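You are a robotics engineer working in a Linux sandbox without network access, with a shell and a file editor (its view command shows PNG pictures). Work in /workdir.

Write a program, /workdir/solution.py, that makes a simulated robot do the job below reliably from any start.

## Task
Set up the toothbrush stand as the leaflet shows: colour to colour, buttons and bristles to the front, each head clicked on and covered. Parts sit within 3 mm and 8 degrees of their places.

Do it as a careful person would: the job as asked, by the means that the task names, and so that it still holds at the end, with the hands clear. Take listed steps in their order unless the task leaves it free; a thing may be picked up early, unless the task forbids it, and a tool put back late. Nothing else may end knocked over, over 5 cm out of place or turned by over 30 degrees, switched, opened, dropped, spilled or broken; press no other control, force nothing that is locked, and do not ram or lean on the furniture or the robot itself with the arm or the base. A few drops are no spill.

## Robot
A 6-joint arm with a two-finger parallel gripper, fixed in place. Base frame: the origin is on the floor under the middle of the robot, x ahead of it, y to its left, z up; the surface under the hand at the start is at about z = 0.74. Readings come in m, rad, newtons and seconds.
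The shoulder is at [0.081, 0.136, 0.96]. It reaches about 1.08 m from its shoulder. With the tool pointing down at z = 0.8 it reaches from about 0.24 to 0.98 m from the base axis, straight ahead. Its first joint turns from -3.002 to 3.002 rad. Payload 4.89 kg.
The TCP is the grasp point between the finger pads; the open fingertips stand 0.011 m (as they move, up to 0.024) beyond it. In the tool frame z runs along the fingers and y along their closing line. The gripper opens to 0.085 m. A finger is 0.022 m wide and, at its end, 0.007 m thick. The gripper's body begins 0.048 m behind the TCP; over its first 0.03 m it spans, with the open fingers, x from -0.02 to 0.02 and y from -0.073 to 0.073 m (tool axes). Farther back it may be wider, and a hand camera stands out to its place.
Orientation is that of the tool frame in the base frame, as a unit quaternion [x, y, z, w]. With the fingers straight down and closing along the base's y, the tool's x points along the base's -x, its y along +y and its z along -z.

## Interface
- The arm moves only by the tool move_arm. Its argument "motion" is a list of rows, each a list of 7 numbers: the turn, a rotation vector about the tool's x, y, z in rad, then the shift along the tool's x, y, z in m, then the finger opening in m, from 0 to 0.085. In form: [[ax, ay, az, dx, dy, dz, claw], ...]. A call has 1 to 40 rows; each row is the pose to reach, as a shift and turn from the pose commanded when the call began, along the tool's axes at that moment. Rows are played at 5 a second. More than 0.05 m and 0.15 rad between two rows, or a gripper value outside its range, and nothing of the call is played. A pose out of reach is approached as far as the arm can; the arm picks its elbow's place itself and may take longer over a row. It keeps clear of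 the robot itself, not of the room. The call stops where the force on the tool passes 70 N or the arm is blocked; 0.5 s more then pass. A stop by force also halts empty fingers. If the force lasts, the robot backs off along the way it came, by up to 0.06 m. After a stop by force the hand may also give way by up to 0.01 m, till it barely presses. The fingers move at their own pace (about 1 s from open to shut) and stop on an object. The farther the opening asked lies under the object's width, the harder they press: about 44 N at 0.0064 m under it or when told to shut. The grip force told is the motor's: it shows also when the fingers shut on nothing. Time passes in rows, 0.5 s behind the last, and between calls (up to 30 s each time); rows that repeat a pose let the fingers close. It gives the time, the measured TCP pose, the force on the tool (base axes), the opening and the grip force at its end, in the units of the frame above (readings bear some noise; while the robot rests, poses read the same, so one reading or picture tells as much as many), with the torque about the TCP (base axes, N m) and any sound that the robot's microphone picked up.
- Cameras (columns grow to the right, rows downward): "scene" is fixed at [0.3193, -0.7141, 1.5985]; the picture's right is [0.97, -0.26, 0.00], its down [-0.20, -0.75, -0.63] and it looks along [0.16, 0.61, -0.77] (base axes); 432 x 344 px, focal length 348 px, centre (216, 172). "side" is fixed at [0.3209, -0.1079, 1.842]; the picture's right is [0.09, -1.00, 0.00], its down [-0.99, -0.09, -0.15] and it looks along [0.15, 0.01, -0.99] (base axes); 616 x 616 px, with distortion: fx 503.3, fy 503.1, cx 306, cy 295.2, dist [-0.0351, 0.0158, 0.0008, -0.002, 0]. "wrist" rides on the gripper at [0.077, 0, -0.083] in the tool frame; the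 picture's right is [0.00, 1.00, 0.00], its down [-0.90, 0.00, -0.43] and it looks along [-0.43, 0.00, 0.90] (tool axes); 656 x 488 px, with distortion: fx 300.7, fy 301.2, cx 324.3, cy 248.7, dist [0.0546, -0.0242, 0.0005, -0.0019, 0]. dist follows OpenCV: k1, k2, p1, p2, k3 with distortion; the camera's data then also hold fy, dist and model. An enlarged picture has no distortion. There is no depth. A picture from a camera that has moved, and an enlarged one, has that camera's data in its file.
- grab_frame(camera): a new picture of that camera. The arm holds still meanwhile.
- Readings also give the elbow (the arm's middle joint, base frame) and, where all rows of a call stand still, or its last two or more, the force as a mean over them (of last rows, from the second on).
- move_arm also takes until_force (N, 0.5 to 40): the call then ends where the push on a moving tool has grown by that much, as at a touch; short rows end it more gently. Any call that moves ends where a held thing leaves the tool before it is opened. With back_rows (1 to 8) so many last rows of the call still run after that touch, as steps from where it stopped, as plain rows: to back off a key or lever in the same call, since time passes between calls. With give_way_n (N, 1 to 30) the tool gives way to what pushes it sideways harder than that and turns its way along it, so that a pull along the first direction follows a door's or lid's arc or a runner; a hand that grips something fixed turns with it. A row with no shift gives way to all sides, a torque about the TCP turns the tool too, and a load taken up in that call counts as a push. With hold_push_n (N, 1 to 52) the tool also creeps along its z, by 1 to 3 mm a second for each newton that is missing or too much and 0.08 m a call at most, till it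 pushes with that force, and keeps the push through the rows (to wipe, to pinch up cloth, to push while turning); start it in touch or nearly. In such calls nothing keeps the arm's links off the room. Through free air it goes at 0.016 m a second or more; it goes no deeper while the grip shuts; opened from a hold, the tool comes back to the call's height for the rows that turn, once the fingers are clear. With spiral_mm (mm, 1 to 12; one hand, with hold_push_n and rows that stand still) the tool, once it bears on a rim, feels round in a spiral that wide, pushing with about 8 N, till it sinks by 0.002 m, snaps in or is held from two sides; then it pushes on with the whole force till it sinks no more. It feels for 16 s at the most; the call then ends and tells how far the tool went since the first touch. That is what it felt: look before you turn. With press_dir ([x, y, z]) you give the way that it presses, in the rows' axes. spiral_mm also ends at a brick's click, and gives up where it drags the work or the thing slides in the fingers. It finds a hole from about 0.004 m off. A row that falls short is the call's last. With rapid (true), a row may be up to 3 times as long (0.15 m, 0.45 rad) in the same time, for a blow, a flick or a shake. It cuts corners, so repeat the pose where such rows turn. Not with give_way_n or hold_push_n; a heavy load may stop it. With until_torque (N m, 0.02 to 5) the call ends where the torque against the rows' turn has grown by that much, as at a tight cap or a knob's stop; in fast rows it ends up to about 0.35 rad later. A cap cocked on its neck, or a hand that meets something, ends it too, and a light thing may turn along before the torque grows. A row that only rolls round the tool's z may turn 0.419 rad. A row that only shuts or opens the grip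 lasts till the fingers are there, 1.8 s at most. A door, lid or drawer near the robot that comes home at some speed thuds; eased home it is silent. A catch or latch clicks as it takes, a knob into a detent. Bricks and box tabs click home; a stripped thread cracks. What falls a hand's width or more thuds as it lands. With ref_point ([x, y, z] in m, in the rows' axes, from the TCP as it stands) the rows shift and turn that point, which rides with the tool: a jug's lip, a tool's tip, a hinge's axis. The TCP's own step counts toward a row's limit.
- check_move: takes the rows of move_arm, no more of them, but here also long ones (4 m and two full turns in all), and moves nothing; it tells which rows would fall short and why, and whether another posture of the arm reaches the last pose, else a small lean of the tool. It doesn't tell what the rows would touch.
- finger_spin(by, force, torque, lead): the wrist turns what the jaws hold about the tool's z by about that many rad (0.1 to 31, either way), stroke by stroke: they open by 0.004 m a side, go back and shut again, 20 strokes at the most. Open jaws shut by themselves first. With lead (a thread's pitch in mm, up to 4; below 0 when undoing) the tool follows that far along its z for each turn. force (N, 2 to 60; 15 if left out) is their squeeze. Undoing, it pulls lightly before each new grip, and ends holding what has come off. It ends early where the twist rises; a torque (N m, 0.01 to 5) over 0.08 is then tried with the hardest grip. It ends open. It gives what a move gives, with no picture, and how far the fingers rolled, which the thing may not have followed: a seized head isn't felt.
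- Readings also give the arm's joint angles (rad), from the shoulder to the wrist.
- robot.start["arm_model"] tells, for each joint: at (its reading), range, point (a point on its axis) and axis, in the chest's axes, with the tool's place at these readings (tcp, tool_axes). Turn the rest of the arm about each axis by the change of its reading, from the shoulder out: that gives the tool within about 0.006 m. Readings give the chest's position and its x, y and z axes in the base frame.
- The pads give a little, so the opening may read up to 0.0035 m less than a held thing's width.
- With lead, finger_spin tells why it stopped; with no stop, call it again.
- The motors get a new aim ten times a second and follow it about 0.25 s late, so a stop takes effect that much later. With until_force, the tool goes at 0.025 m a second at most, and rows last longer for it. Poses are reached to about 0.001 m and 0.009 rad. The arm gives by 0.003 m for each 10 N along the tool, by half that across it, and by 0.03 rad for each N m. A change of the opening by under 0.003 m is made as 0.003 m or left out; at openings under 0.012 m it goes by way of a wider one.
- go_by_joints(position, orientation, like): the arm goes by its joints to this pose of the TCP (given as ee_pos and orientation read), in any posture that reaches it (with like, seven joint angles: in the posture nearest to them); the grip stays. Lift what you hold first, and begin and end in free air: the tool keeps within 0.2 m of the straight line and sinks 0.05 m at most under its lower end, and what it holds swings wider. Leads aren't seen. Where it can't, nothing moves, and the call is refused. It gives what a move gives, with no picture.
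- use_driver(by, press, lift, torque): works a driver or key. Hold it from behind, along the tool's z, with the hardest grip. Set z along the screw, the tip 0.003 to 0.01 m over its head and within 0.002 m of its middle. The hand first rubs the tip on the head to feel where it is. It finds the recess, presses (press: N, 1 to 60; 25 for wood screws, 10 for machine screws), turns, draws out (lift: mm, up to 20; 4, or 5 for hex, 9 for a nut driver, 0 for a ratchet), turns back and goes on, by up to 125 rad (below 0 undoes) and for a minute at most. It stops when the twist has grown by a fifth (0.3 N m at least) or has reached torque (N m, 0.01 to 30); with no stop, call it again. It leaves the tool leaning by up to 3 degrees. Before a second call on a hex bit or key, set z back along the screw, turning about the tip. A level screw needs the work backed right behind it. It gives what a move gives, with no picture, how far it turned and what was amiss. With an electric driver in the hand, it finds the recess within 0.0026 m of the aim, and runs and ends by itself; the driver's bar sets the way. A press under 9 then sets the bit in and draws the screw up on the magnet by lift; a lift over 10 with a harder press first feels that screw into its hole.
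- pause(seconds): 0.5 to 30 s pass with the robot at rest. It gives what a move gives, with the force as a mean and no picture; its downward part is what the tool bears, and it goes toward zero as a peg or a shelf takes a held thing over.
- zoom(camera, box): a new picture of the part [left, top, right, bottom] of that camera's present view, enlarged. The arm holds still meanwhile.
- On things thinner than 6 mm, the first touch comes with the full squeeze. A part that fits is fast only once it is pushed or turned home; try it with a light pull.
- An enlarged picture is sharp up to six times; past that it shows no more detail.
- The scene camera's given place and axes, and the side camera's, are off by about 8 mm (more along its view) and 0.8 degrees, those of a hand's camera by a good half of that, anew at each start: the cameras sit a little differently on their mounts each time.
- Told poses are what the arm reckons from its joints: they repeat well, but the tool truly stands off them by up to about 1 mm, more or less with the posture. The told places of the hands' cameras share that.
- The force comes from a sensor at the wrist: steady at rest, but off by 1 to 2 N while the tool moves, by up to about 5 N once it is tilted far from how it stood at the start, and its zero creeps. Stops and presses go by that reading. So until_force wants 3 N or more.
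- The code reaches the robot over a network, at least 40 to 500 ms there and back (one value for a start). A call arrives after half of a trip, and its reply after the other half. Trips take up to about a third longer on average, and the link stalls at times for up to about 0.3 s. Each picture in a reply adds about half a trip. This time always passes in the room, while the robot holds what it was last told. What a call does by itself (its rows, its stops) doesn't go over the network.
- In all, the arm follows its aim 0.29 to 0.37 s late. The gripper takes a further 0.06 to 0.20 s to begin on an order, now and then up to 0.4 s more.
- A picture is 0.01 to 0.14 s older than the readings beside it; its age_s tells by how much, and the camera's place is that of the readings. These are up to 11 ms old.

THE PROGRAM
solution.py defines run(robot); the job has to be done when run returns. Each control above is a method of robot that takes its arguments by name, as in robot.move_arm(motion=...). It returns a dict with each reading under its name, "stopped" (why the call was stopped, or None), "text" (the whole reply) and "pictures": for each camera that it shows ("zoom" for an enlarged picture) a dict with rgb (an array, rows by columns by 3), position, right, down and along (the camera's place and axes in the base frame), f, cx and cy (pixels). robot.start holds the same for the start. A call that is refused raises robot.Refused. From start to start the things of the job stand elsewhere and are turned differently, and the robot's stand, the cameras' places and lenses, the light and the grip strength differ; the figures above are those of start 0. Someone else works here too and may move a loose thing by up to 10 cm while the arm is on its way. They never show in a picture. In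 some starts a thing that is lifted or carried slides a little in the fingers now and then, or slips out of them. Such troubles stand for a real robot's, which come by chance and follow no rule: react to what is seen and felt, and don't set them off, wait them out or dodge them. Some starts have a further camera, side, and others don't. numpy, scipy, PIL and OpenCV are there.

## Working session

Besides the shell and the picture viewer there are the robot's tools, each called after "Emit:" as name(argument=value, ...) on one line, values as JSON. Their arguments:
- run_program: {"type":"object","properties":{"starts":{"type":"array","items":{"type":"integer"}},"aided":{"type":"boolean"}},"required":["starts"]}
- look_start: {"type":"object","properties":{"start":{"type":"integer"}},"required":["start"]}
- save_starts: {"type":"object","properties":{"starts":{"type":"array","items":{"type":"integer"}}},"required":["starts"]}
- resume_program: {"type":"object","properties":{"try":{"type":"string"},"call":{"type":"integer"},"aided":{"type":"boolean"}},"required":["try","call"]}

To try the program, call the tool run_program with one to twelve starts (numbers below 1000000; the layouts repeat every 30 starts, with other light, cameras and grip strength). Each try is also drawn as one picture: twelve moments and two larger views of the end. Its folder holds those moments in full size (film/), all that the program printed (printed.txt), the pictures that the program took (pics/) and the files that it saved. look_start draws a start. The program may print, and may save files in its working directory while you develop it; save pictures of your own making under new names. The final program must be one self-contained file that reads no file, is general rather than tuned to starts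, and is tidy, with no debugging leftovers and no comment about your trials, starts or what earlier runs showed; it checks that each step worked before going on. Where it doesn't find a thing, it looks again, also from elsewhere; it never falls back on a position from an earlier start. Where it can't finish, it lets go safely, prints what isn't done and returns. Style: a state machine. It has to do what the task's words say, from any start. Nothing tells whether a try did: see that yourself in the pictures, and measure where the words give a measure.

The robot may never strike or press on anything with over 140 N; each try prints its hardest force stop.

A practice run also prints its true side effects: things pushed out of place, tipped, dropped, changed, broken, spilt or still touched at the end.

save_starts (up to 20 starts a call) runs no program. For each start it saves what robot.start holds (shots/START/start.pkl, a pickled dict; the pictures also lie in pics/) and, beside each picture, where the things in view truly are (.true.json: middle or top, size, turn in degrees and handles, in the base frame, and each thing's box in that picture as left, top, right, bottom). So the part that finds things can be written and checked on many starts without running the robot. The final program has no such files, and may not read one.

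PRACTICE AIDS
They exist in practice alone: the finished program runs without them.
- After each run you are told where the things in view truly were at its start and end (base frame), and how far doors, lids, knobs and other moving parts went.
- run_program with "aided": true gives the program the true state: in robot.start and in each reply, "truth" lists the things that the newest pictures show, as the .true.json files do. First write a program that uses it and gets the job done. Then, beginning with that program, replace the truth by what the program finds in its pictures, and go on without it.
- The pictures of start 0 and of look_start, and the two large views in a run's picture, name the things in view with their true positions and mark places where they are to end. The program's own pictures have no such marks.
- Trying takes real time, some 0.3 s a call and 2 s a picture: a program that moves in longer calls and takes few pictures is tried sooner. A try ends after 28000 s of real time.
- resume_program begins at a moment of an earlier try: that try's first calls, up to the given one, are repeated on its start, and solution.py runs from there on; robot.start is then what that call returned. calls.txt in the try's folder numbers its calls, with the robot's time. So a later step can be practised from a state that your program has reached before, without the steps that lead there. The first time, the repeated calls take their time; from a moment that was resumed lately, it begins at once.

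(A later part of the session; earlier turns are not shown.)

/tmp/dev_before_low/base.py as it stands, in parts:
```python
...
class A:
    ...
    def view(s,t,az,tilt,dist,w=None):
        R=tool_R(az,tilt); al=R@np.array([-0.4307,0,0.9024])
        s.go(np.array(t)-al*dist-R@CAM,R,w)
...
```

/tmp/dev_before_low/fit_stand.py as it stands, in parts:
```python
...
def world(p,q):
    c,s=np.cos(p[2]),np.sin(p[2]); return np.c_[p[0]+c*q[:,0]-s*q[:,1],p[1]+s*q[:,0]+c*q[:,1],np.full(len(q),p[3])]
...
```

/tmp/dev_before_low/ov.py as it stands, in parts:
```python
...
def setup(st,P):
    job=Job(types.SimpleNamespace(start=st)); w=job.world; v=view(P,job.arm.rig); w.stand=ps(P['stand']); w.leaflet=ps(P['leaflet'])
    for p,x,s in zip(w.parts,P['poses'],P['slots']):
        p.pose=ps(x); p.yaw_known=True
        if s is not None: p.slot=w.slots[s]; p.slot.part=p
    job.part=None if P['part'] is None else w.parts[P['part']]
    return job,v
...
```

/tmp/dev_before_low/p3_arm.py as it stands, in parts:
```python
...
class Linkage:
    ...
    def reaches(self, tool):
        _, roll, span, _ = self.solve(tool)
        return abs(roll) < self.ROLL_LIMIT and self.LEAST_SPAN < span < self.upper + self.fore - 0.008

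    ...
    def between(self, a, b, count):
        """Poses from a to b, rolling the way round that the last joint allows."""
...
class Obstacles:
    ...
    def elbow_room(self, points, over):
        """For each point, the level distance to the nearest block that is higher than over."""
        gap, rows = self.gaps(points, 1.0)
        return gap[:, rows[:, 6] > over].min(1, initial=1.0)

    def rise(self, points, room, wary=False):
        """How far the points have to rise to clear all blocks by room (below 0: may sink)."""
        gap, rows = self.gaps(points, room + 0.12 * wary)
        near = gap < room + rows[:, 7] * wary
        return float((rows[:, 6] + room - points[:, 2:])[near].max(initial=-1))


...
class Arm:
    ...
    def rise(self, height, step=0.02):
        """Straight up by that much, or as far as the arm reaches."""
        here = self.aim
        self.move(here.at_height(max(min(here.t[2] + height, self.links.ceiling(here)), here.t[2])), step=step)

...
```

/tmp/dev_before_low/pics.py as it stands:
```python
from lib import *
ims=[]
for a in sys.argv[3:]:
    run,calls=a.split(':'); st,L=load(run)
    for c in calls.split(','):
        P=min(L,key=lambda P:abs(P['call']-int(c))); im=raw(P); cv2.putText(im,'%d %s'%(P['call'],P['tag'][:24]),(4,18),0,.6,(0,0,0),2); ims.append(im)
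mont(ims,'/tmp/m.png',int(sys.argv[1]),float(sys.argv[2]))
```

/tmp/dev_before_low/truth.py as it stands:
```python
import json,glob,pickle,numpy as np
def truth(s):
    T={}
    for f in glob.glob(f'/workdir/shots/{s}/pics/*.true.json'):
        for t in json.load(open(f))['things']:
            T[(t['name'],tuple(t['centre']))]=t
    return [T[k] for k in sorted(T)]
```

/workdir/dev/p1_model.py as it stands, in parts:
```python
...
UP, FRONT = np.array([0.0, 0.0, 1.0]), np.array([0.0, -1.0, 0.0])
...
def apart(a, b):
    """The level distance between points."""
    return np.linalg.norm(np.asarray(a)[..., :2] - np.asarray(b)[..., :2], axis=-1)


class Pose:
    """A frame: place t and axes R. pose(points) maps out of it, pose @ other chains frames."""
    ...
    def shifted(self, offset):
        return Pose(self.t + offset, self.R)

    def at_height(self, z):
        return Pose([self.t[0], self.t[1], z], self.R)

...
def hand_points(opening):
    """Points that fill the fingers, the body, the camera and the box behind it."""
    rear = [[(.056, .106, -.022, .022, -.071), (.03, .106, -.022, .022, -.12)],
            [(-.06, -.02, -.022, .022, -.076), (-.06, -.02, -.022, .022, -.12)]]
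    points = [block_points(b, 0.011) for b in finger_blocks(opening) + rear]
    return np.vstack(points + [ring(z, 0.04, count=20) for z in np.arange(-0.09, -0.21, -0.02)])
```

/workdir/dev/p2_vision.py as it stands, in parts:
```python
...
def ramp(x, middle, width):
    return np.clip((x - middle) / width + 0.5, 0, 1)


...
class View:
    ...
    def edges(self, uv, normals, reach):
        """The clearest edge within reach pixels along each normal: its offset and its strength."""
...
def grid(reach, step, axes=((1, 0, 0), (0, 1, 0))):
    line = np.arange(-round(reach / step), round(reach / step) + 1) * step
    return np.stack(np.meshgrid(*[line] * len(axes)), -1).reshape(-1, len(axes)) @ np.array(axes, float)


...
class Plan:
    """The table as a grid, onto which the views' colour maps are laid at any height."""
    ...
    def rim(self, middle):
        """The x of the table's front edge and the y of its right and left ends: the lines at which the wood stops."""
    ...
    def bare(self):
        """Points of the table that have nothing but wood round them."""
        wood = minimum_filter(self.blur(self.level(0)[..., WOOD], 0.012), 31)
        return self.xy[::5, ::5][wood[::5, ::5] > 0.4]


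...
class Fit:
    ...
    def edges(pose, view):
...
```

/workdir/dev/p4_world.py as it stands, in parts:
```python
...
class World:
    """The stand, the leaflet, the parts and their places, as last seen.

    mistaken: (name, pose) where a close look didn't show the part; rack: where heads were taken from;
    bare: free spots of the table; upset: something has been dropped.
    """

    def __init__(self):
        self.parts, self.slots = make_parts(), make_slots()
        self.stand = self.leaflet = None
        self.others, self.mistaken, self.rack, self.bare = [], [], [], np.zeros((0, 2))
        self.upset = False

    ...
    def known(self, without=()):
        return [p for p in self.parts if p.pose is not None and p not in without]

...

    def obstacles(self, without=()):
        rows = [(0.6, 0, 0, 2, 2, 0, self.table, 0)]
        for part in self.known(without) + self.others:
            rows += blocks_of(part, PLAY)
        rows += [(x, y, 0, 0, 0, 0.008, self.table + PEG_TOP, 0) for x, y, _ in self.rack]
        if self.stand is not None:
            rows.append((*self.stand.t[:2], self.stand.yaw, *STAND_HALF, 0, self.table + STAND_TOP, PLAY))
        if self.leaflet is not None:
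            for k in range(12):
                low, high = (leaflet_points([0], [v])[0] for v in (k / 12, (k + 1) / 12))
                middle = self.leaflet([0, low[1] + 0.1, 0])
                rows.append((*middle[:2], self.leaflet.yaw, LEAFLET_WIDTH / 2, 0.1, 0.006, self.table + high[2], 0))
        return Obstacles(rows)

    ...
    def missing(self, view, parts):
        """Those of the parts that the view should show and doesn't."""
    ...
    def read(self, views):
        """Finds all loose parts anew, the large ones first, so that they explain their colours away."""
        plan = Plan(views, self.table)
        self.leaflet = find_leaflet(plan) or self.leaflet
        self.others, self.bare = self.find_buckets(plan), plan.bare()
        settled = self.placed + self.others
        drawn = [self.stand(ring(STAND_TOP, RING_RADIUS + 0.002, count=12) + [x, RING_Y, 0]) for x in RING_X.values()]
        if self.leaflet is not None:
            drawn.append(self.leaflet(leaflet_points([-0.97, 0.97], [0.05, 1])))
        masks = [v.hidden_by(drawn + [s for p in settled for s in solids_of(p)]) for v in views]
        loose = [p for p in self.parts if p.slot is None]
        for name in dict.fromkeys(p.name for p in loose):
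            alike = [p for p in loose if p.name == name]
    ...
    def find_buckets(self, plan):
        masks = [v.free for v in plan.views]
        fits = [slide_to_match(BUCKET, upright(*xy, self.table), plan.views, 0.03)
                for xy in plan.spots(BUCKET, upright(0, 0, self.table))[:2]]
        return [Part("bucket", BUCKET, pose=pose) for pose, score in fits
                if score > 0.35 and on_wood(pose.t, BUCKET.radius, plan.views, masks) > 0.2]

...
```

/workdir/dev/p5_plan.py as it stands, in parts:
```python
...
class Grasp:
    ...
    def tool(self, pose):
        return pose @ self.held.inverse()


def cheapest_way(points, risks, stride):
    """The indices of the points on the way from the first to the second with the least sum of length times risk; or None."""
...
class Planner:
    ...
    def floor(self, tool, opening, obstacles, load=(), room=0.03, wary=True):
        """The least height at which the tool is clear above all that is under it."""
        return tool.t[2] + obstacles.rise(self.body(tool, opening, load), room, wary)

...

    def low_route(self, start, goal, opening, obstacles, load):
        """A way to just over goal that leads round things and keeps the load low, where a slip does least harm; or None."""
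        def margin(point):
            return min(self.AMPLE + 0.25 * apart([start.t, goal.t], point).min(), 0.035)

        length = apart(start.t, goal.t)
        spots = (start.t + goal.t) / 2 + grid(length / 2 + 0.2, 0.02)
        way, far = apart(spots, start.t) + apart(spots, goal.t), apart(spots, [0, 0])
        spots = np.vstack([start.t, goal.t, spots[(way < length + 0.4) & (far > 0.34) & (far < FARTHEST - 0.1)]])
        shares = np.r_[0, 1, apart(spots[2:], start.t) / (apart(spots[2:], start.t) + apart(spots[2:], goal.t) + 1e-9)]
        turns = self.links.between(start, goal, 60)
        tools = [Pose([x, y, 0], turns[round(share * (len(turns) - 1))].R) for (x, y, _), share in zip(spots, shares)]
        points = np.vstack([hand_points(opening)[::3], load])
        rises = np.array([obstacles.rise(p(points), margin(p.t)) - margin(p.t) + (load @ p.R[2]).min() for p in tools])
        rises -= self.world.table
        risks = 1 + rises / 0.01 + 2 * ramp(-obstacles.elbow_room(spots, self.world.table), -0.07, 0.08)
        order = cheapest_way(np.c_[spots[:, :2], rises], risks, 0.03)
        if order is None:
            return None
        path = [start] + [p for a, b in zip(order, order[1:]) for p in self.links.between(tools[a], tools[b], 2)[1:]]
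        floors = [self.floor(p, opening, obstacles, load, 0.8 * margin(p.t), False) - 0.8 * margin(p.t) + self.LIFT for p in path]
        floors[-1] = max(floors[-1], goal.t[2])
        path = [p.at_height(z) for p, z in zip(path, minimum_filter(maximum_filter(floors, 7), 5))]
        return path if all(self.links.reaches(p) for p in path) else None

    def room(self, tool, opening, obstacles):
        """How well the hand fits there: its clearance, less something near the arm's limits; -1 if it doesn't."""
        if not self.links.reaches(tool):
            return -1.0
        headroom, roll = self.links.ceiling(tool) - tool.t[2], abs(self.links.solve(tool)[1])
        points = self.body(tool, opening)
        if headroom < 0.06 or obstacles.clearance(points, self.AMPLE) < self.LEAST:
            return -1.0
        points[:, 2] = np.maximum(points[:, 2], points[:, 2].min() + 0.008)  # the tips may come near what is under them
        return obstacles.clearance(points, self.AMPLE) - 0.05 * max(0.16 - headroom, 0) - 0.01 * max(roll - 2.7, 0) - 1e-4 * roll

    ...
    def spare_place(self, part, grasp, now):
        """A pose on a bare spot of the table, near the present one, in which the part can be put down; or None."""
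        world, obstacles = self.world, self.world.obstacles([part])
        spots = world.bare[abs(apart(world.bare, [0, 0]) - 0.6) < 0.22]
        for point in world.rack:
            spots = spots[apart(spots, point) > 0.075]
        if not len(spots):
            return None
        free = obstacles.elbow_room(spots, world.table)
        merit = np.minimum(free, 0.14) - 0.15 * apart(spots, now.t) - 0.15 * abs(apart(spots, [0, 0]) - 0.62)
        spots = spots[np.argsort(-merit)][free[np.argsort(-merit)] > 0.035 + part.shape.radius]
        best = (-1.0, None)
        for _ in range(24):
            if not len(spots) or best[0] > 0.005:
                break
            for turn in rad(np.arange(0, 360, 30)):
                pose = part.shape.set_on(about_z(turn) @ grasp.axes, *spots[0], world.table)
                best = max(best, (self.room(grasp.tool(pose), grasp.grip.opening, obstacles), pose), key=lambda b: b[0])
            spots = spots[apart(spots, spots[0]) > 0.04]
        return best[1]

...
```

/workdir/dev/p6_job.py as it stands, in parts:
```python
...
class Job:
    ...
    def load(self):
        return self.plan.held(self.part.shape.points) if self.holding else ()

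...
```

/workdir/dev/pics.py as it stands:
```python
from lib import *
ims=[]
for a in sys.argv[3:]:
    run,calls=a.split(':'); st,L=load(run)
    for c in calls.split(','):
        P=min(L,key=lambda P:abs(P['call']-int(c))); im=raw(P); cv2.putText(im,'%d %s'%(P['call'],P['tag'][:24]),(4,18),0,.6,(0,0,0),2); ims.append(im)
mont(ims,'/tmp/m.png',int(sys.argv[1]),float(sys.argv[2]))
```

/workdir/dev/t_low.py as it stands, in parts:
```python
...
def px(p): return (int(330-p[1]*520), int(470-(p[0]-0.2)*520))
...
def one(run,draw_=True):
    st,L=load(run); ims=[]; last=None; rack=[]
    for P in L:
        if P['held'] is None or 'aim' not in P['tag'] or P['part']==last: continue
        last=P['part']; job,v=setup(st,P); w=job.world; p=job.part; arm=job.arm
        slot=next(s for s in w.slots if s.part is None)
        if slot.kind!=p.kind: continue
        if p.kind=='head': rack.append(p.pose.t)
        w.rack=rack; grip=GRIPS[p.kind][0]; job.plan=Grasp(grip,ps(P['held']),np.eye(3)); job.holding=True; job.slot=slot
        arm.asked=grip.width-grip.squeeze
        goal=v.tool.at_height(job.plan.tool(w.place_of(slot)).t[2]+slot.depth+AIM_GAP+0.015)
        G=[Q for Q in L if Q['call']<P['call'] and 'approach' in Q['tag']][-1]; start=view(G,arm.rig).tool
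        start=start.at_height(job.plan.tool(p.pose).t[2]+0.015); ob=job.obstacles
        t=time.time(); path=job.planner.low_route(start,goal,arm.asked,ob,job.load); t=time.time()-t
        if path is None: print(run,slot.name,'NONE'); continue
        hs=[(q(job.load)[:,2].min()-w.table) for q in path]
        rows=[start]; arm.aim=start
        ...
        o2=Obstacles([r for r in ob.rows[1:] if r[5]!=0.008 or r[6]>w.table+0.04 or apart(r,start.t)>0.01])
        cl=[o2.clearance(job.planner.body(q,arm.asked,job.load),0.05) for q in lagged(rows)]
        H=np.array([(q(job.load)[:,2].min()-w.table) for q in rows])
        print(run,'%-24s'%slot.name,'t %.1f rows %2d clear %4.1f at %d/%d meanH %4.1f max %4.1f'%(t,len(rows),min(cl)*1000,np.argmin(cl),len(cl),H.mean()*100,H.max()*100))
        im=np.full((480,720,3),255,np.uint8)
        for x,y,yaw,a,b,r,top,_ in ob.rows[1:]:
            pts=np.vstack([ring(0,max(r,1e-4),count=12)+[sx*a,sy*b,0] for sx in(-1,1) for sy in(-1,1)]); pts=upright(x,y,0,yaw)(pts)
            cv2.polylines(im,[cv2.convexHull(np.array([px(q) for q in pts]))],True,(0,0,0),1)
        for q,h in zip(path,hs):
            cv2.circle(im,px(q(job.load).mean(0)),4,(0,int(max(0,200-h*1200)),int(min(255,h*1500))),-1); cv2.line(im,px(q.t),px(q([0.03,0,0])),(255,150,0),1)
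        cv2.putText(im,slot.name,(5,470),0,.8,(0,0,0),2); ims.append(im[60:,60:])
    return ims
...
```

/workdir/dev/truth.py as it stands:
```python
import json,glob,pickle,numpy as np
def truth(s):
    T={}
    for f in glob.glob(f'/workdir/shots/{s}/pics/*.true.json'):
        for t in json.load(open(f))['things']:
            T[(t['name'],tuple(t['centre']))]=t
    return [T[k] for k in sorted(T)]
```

View /tmp/m.png

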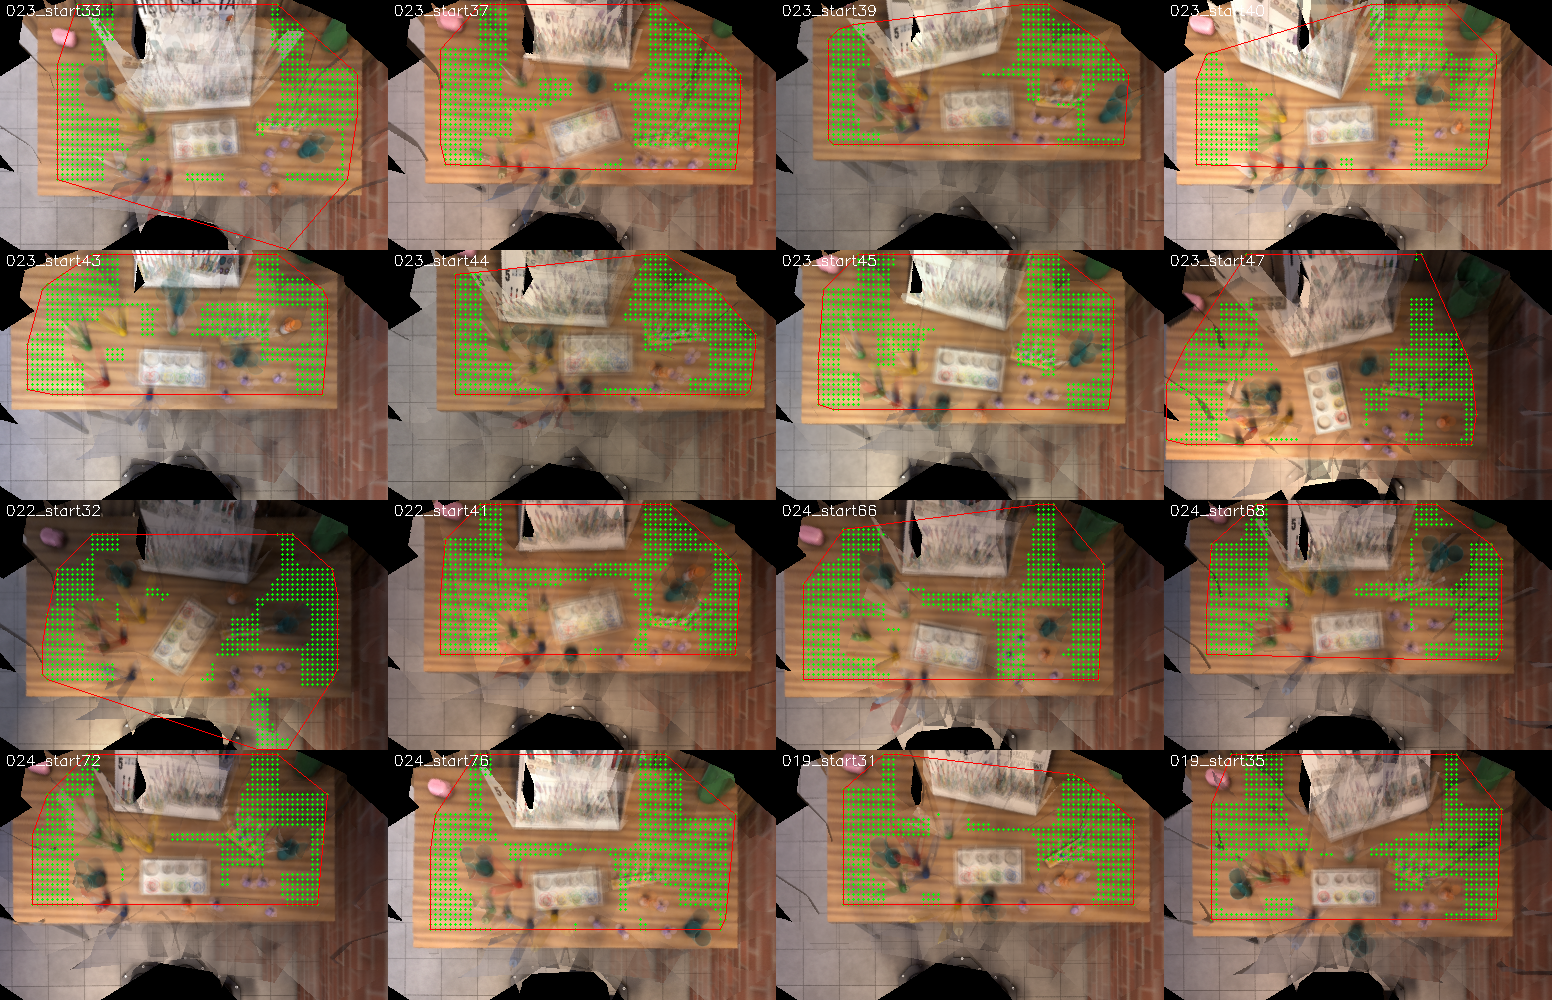

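```bash
cd /workdir/dev && python3 - <<'E'
def sub(f,a,b):
    s=open(f).read(); assert s.count(a)==1,(f,a,s.count(a)); open(f,'w').write(s.replace(a,b))
sub('p4_world.py','''    bare: free spots of the table; upset: something has been dropped.''','''    bare: free spots of the table; rim: its edges; upset: something has been dropped.''')
sub('p4_world.py','self.stand = self.leaflet = None','self.stand = self.leaflet = self.rim = None')
sub('p4_world.py','self.others, self.bare = self.find_buckets(plan), plan.bare()','self.others, self.bare, self.rim = self.find_buckets(plan), plan.bare(), plan.rim(self.stand.t)')
sub('p4_world.py','''    def obstacles(self, without=()):''','''    def inland(self, points):
        """How far the points lie inside the table's edges."""
        front, right, left = self.rim
        return np.min([points[:, 0] - front, points[:, 1] - right, left - points[:, 1]], 0)

    def obstacles(self, without=()):''')
sub('p5_plan.py','''        risks = 1 + rises / 0.01 + 2 * ramp(-obstacles.elbow_room(spots, self.world.table), -0.07, 0.08)
''','''        crowding = ramp(-obstacles.elbow_room(spots, self.world.table), -0.07, 0.08)
        falling_off = np.exp(-np.maximum(self.world.inland(spots), -0.05) / (0.045 + 0.4 * rises))
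        risks = 1 + 30 * rises + crowding + 12 * falling_off
''')
sub('p5_plan.py','spots = world.bare[abs(apart(world.bare, [0, 0]) - 0.6) < 0.22]','spots = world.bare[(abs(apart(world.bare, [0, 0]) - 0.62) < 0.24) & (world.inland(world.bare) > 0.05)]')
sub('p5_plan.py','''        merit = np.minimum(free, 0.14) - 0.15 * apart(spots, now.t) - 0.15 * abs(apart(spots, [0, 0]) - 0.62)
''','''        merit = np.minimum(free, 0.14) + 0.6 * np.minimum(world.inland(spots), 0.17)
        merit -= 0.15 * apart(spots, now.t) + 0.15 * abs(apart(spots, [0, 0]) - 0.62)
''')
sub('t_low.py','''last=None; rack=[]
''','''last=None; rack=[]
    S=[P for P in L if P['call']<36 and P['f']<330]; job,v=setup(st,[P for P in L if P['call']>=36][0]); rim=Plan([view(P,job.arm.rig,False) for P in S],job.world.table).rim(job.world.stand.t); print(run,np.round(rim,3),rim[2]-rim[1])
''')
sub('t_low.py','w.rack=rack;','w.rim=rim; w.rack=rack;')
sub('t_low.py',"        for q,h in zip(path,hs):","        cv2.rectangle(im,px([rim[0],rim[1]]),px([1.3,rim[2]]),(200,0,200),1)\n        for q,h in zip(path,hs):")
E
python3 t_low.py 023_start39
```

```text
023_start39 [ 0.506 -0.766  0.55 ] 1.3160000000000012
023_start39 left cup                 t 0.2 rows 19 clear 28.8 at 0/88 meanH  7.0 max 11.4
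023_start39 right cup NONE
023_start39 floss                    t 0.2 rows 17 clear 17.2 at 79/80 meanH  3.9 max  6.1
023_start39 tube                     t 0.2 rows 24 clear 16.4 at 107/108 meanH  5.4 max  9.2
023_start39 red handle               t 0.2 rows 10 clear 24.8 at 33/52 meanH  5.2 max  6.1
023_start39 yellow handle            t 0.2 rows 15 clear 23.7 at 56/72 meanH  5.3 max  6.9
023_start39 green handle             t 0.3 rows 24 clear 17.3 at 0/108 meanH  5.6 max 11.4
023_start39 blue handle              t 0.3 rows 23 clear 26.1 at 72/104 meanH  5.9 max 11.4
023_start39 red head                 t 0.3 rows 27 clear 20.8 at 0/120 meanH  7.7 max 19.8
023_start39 yellow head              t 0.3 rows 21 clear 22.1 at 0/96 meanH  9.6 max 19.8
023_start39 green head               t 0.3 rows 26 clear 26.7 at 95/116 meanH  7.8 max 19.8
023_start39 blue head                t 0.2 rows 14 clear 25.6 at 12/68 meanH 11.5 max 19.8
023_start39 cover on the red head    t 0.3 rows 35 clear 13.3 at 0/152 meanH 10.0 max 24.8
023_start39 cover on the yellow head t 0.2 rows 30 clear 29.0 at 105/132 meanH 10.8 max 24.8
023_start39 cover on the green head  t 0.2 rows 29 clear 27.9 at 40/128 meanH 11.6 max 24.8
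023_start39 cover on the blue head   t 0.2 rows 23 clear 30.3 at 78/104 meanH 12.8 max 24.8
```

View /tmp/m.png

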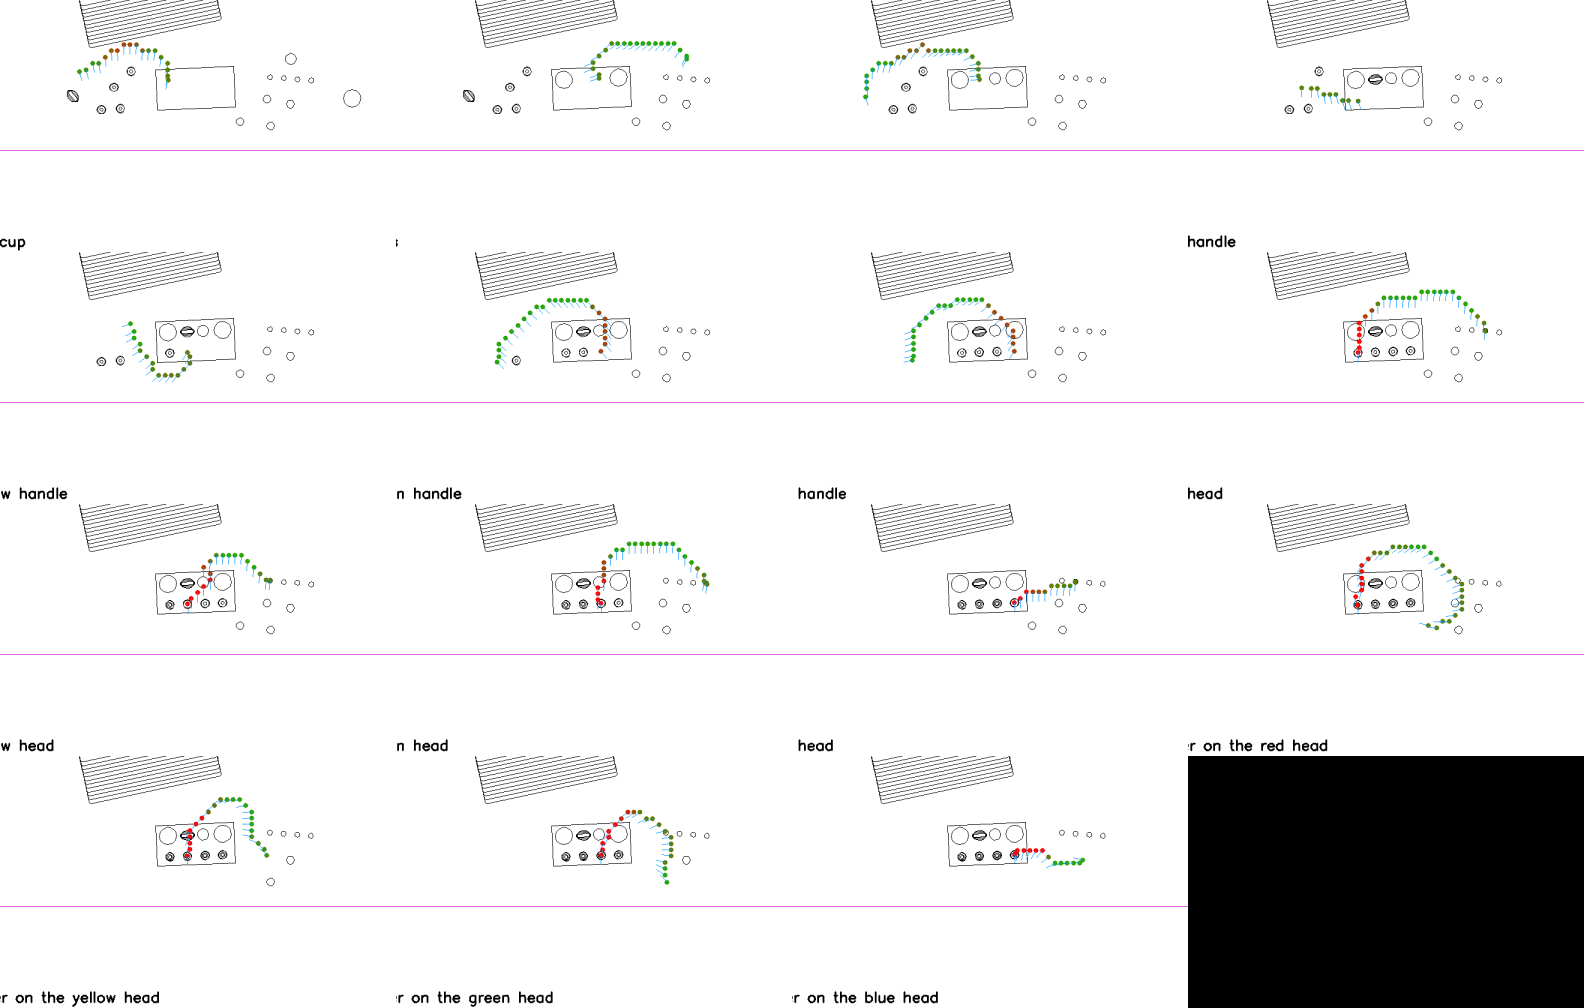

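```bash
cd /workdir/dev && python3 - <<'E'
s=open('p5_plan.py').read()
a=s.index('    def low_route('); b=s.index('    def room(self, tool')
s=s[:a]+'''    def low_route(self, start, goal, opening, obstacles, load):
        """A way to just over goal on which a slip would do least harm: low, round things and off the table's edges; or None."""
        def margin(tool):
            return min(self.AMPLE + 0.25 * apart([start.t, goal.t], tool.t).min(), 0.035)

        length, turns = apart(start.t, goal.t), self.links.between(start, goal, 60)
        points, tools = np.vstack([hand_points(opening)[::3], load]), [start, goal]
        for spot in (start.t + goal.t) / 2 + grid(length / 2 + 0.2, 0.02):
            behind, ahead = apart([start.t, goal.t], spot)
            if 0 < behind + ahead < length + 0.4:
                tools.append(Pose(spot, turns[round(behind / (behind + ahead) * (len(turns) - 1))].R))
        tools = [p.shifted((obstacles.rise(p(points), margin(p)) - margin(p)) * UP) for p in tools]
        tools[2:] = [p for p in tools[2:] if self.links.reaches(p) and self.links.reaches(p.shifted(0.1 * UP))]
        spots = np.array([[*p(load.mean(0))[:2], p(load)[:, 2].min() - self.world.table] for p in tools])
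        drops, free = spots[:, 2], obstacles.elbow_room(spots, self.world.table)
        crowding = ramp(-free, -0.05, 0.1) + 2 * ramp(-free, -0.005, 0.03)
        falling_off = np.exp(-np.maximum(self.world.inland(spots), -0.05) / (0.045 + 0.4 * drops))
        order = cheapest_way(np.array([p.t for p in tools]), (1 + 30 * drops) * (1 + crowding) + 12 * falling_off, 0.03)
        if order is None:
            return None
        path = [start] + [p for a, b in zip(order, order[1:]) for p in self.links.between(tools[a], tools[b], 2)[1:]]
        floors = [self.floor(p, opening, obstacles, load, 0.8 * margin(p), False) - 0.8 * margin(p) + self.LIFT for p in path]
        floors[-1] = max(floors[-1], goal.t[2])
        path = [p.at_height(z) for p, z in zip(path, minimum_filter(maximum_filter(floors, 7), 5))]
        return path if all(self.links.reaches(p) for p in path) else None

'''+s[b:]
open('p5_plan.py','w').write(s)
E
python3 t_low.py 023_start39
```

```text
023_start39 [ 0.506 -0.766  0.55 ] 1.3160000000000012
023_start39 left cup                 t 0.3 rows 19 clear 28.8 at 0/88 meanH  7.0 max 11.4
023_start39 right cup                t 0.4 rows 20 clear 26.8 at 33/92 meanH  5.1 max  6.1
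023_start39 floss                    t 0.3 rows 17 clear 17.2 at 79/80 meanH  4.0 max  6.1
023_start39 tube                     t 0.4 rows 24 clear 16.4 at 107/108 meanH  5.4 max  9.2
023_start39 red handle               t 0.3 rows 10 clear 25.4 at 34/52 meanH  5.2 max  6.1
023_start39 yellow handle            t 0.3 rows 15 clear 23.7 at 56/72 meanH  5.3 max  6.9
023_start39 green handle             t 0.4 rows 23 clear 17.3 at 0/104 meanH  4.1 max  6.1
023_start39 blue handle              t 0.4 rows 18 clear 21.4 at 67/84 meanH  4.2 max  6.3
023_start39 red head                 t 0.5 rows 33 clear 20.8 at 0/144 meanH  6.3 max 19.8
023_start39 yellow head              t 0.4 rows 23 clear 22.1 at 0/104 meanH  8.9 max 19.8
023_start39 green head               t 0.4 rows 26 clear 26.4 at 95/116 meanH  7.9 max 19.8
023_start39 blue head                t 0.3 rows 14 clear 26.9 at 47/68 meanH 11.4 max 19.8
023_start39 cover on the red head    t 0.3 rows 23 clear 13.4 at 0/104 meanH 12.4 max 24.8
023_start39 cover on the yellow head t 0.4 rows 31 clear 28.9 at 109/136 meanH 10.3 max 24.8
023_start39 cover on the green head  t 0.3 rows 27 clear 29.3 at 83/120 meanH 12.6 max 24.8
023_start39 cover on the blue head   t 0.3 rows 23 clear 30.3 at 78/104 meanH 12.8 max 24.8
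```

View /tmp/m.png

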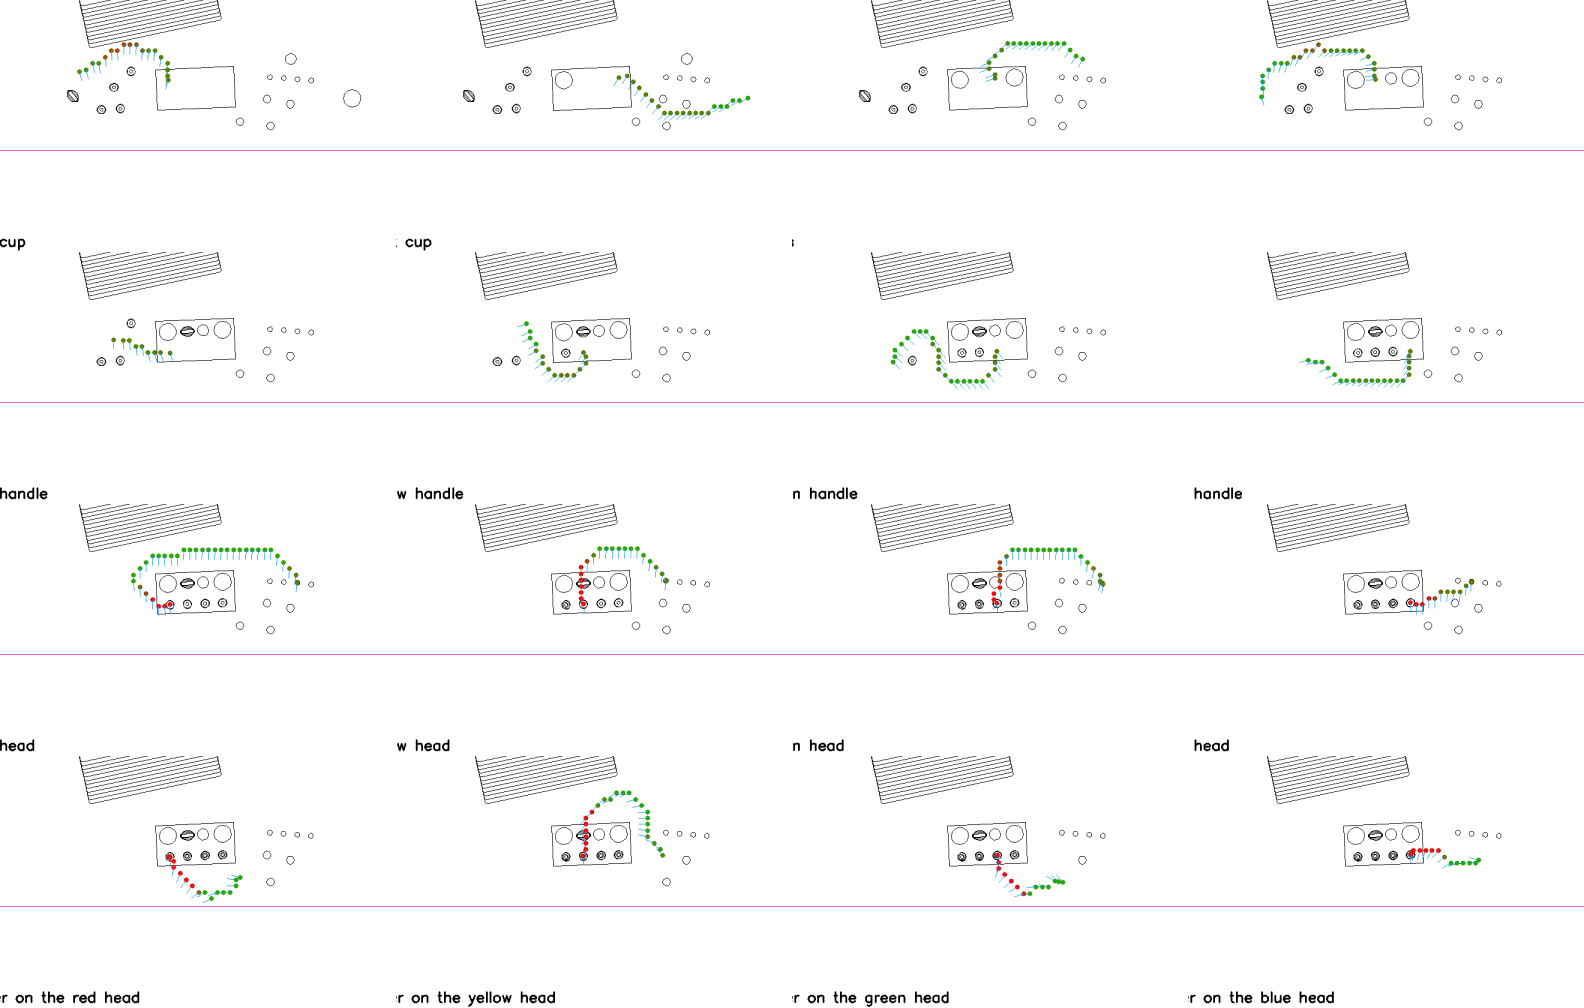

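```bash
cd /workdir/dev && python3 t_low.py 023_start33 023_start37 023_start40 023_start43 023_start44 023_start45 022_start41 022_start36 022_start32 023_start47 > /tmp/low.txt 2>&1; grep -c clear /tmp/low.txt; grep -v clear /tmp/low.txt; awk '/clear/{for(i=1;i<=NF;i++) if($i=="clear" && $(i+1)<14) print}' /tmp/low.txt; awk '/clear/{for(i=1;i<=NF;i++) if($i=="max" && $(i+1)>12 && $0!~/head/) print}' /tmp/low.txt
```

```text
148
023_start33 [ 0.362 -0.746  0.55 ] 1.2960000000000012
023_start37 [ 0.41  -0.766  0.55 ] 1.3160000000000012
023_start40 [ 0.41  -0.65   0.646] 1.2960000000000012
023_start43 [ 0.51  -0.654  0.654] 1.3080000000000012
023_start44 [ 0.502 -0.814  0.502] 1.3160000000000012
023_start45 [ 0.45  -0.706  0.594] 1.3000000000000012
022_start41 [ 0.458 -0.758  0.554] 1.3120000000000012
022_start36 [ 0.362 -0.65   0.65 ] 1.3000000000000012
022_start32 [ 0.358 -0.71   0.594] 1.3040000000000012
023_start47 [ 0.31  -0.594  0.69 ] 1.2840000000000011
023_start44 floss                    t 0.3 rows 12 clear 10.1 at 0/60 meanH  5.3 max  6.1
022_start41 cover on the red head    t 0.3 rows 15 clear 12.4 at 0/72 meanH 14.1 max 24.8
022_start32 floss                    t 0.3 rows 23 clear 11.3 at 0/104 meanH  8.2 max 11.4
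022_start32 tube                     t 0.4 rows 32 clear  7.7 at 0/140 meanH  3.8 max  6.1
```

View /tmp/m.png

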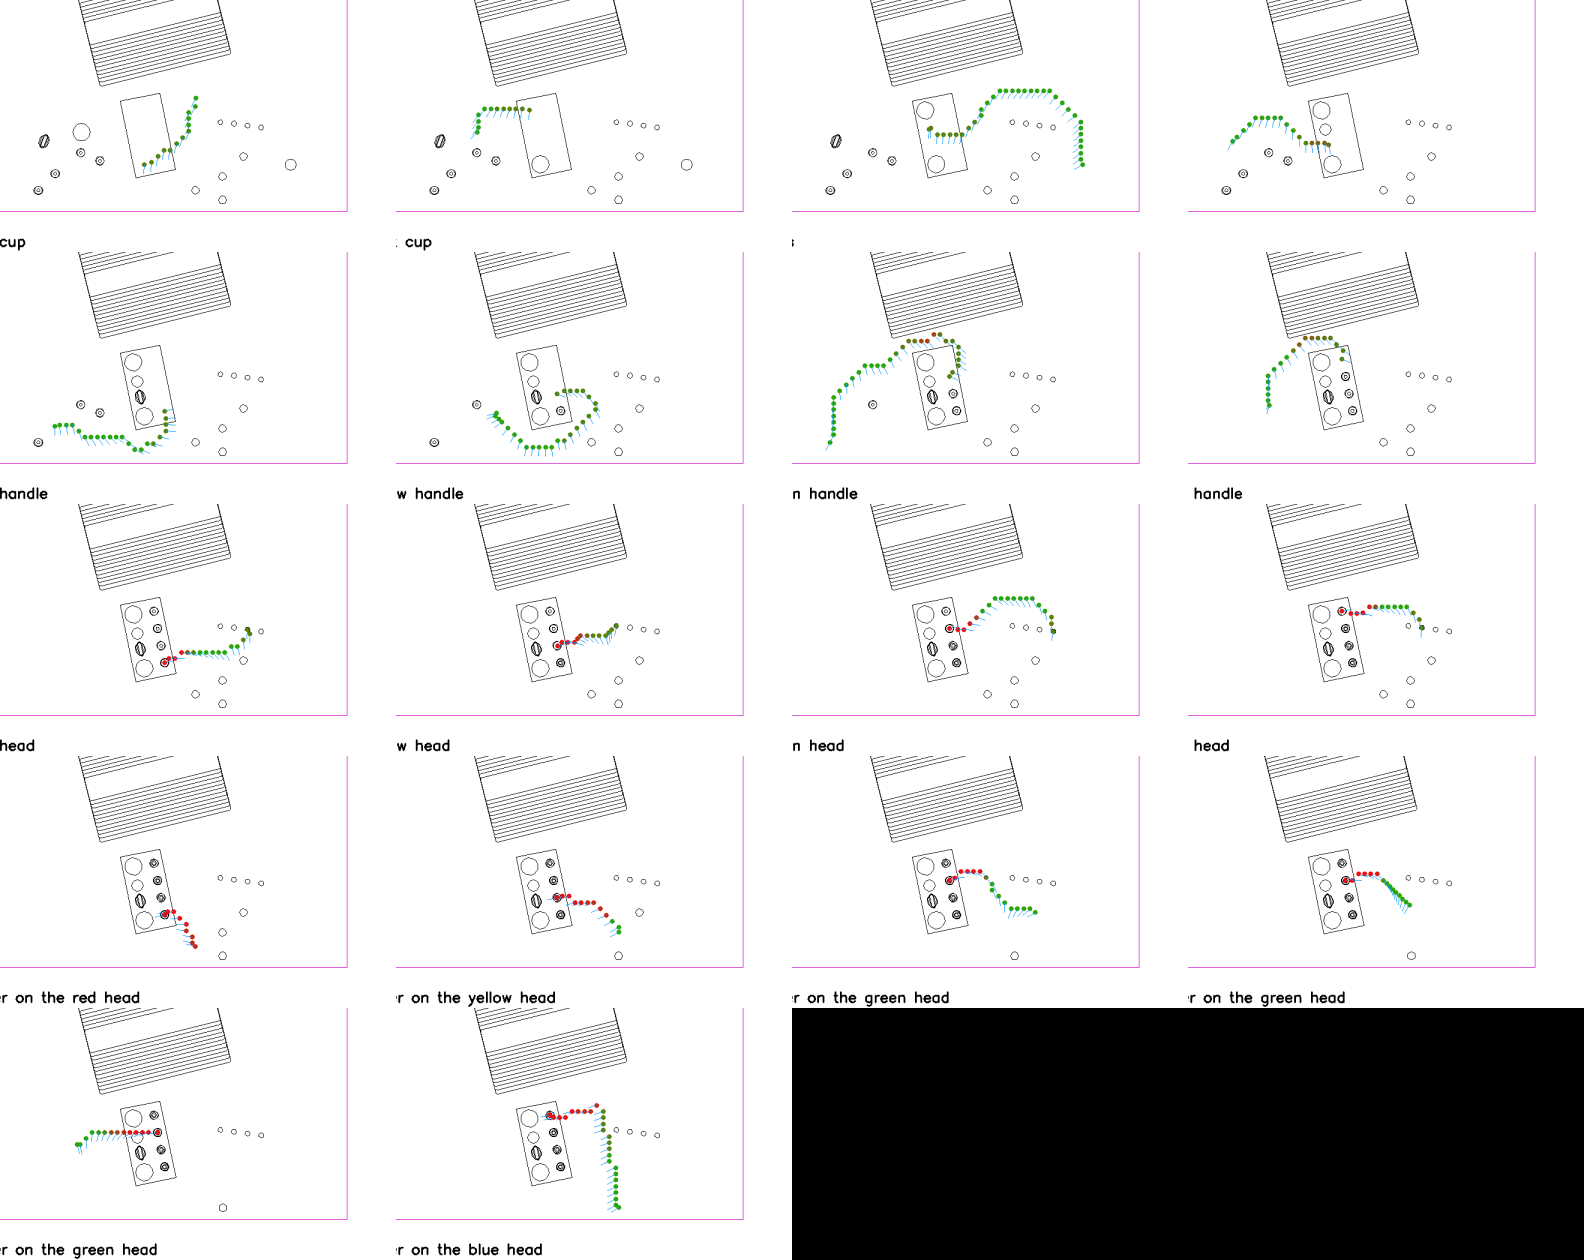

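```bash
cd /workdir/dev && cat > t_van.py <<'E'
from ov import *
import lib
rows=[]
def grab(*a): rows.append(a)
lib.dbg=grab
out=[]
for run in sys.argv[1:]:
    st,L=load(run)
    for P in L:
        if P['tag'].startswith('approach') and P['f']<330:
            job,v=setup(st,P); w=job.world
            for p in w.known():
                rows.clear(); w.missing(v,[p]); d=float(apart(p.middle,job.part.middle))
                way=float(apart(p.middle,job.part.middle)+apart(p.middle,w.stand.t)-apart(job.part.middle,w.stand.t))
                out.append((run,P['call'],p.name,p.slot is not None,d,way,rows[0][2] if rows else None))
for lo,hi in((0,.12),(.12,.22),(.22,.3),(.3,.4),(.4,1)):
    for placed in (False,True):
        s=[o for o in out if lo<=o[4]<hi and o[3]==placed]; sc=np.array([o[6] for o in s if o[6] is not None])
        print(lo,hi,'placed' if placed else 'loose',len(s),'checked',len(sc),np.percentile(sc,[0,1,5,50]).round(2) if len(sc) else '')
for o in out:
    if o[6] is not None and o[6]<0.25: print(o[:4],'%.2f %.2f %.2f'%o[4:])
E
python3 t_van.py 023_start33 023_start37 023_start39 023_start40 023_start43 023_start44 023_start45 022_start41 022_start36 022_start32 023_start47 | tail -50
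```

```text
0 0.12 loose 0 checked 0 
0 0.12 placed 0 checked 0 
0.12 0.22 loose 0 checked 0 
0.12 0.22 placed 0 checked 0 
0.22 0.3 loose 0 checked 0 
0.22 0.3 placed 0 checked 0 
0.3 0.4 loose 0 checked 0 
0.3 0.4 placed 0 checked 0 
0.4 1 loose 0 checked 0 
0.4 1 placed 0 checked 0 
```

```bash
cd /workdir && grep -nE -B6 "TROUBLE AIM" runs/023_start47/dbg.txt | cut -c1-260;  grep -nE -B6 "TROUBLE AIM" runs/022_start32/dbg.txt | cut -c1-260; cd dev; python3 pics.py 3 0.8 023_start47:442,474 022_start32:230
```

```text
835-[439] == CARRY cover on the green head t 813.6000
836-[440]    play 22  [ 0.5656 -0.0481  1.0171] e [-0.8 -0.1  0.3] F [0.2, -0.3, 0.1] w 0.0245 g 17.5000  
837-[441]    play 7  [0.5894 0.0145 1.0167] e [-0.2  0.1 -0.1] F [0.1, -0.3, -0.3] w 0.0245 g 17.6000  
838-[441] == AIM cover on the green head t 821.0000
839-[442]    TRUE head cover [0.589 0.015 1.004] 103.0000 {'tilt': 0, 'foot_top_z': [0.988, 1.021]}
840-[442]    held cover | foot [-0.2  0.1 -0.2] turn [0.  0.1] share 0.98 82 | foot [-0.1  0.1 -0.3] turn [0.  0.2] share 0.99 84 | foot [-0.1  0.1 -0.3] turn [-0.   0.3] share 0.99 84
841:[442] !! TROUBLE AIM the cover can't be made out in the fingers
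--
880-[471]    play 3  [ 0.5087 -0.19    0.7845] e [-0.6  0.3  0.1] F [0.2, -0.1, 0.0] w 0.0245 g 17.2000  
881-[471] == CARRY cover on the green head t 878.1000
882-[472]    play 26  [0.5848 0.005  1.0168] e [-1.1  0.4 -0. ] F [-0.1, -0.9, -0.1] w 0.0245 g 16.9000  
883-[473]    play 2  [0.5893 0.0143 1.0164] e [-0.4  0.1 -0.4] F [-0.4, -0.8, 0.0] w 0.0245 g 17.4000  
884-[473] == AIM cover on the green head t 885.2000
885-[474]    held cover | foot [-0.2  0.  -0.3] turn [-0.1  0.2] share 0.93 78 | foot [-0.1  0.  -0.4] turn [-0.1  0.2] share 0.94 79 | foot [-0.2  0.  -0.4] turn [-0.1  0.3] share 0.94 79
886:[474] !! TROUBLE AIM the cover can't be made out in the fingers
435-[228]    held green handle | foot [-0.3  0.5 -0.6] turn [0.3 0.3] share 0.72 101 | foot [-0.3  0.5 -0.6] turn [0.3 0.3] share 0.72 101 | foot [-0.3  0.5 -0.6] turn [0.3 0.3] share 0.72 101
436-[228]    stand [-0.6661  0.0616  0.    ] 0.0441 0.8816 134
437-[229]    play 9  [0.5986 0.0108 0.9006] e [0.1 0.6 0.2] F [0.8, 0.1, -0.1] w 0.0278 g 21.7000  
438-[229] == AIM green handle t 520.8000
439-[230]    TRUE green toothbrush handle [0.599 0.011 0.865] 149.0000 {'tilt': 0, 'foot_top_z': [0.787, 0.944]}
440-[230]    held green handle | foot [-0.6  0.2  0.3] turn [0.1 0.2] share 0.45 64 | foot [-0.6  0.2  0.3] turn [0.1 0.2] share 0.45 64 | foot [-0.6  0.3  0.3] turn [0.1 0.2] share 0.47 67
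441:[230] !! TROUBLE AIM the green handle can't be made out in the fingers
```

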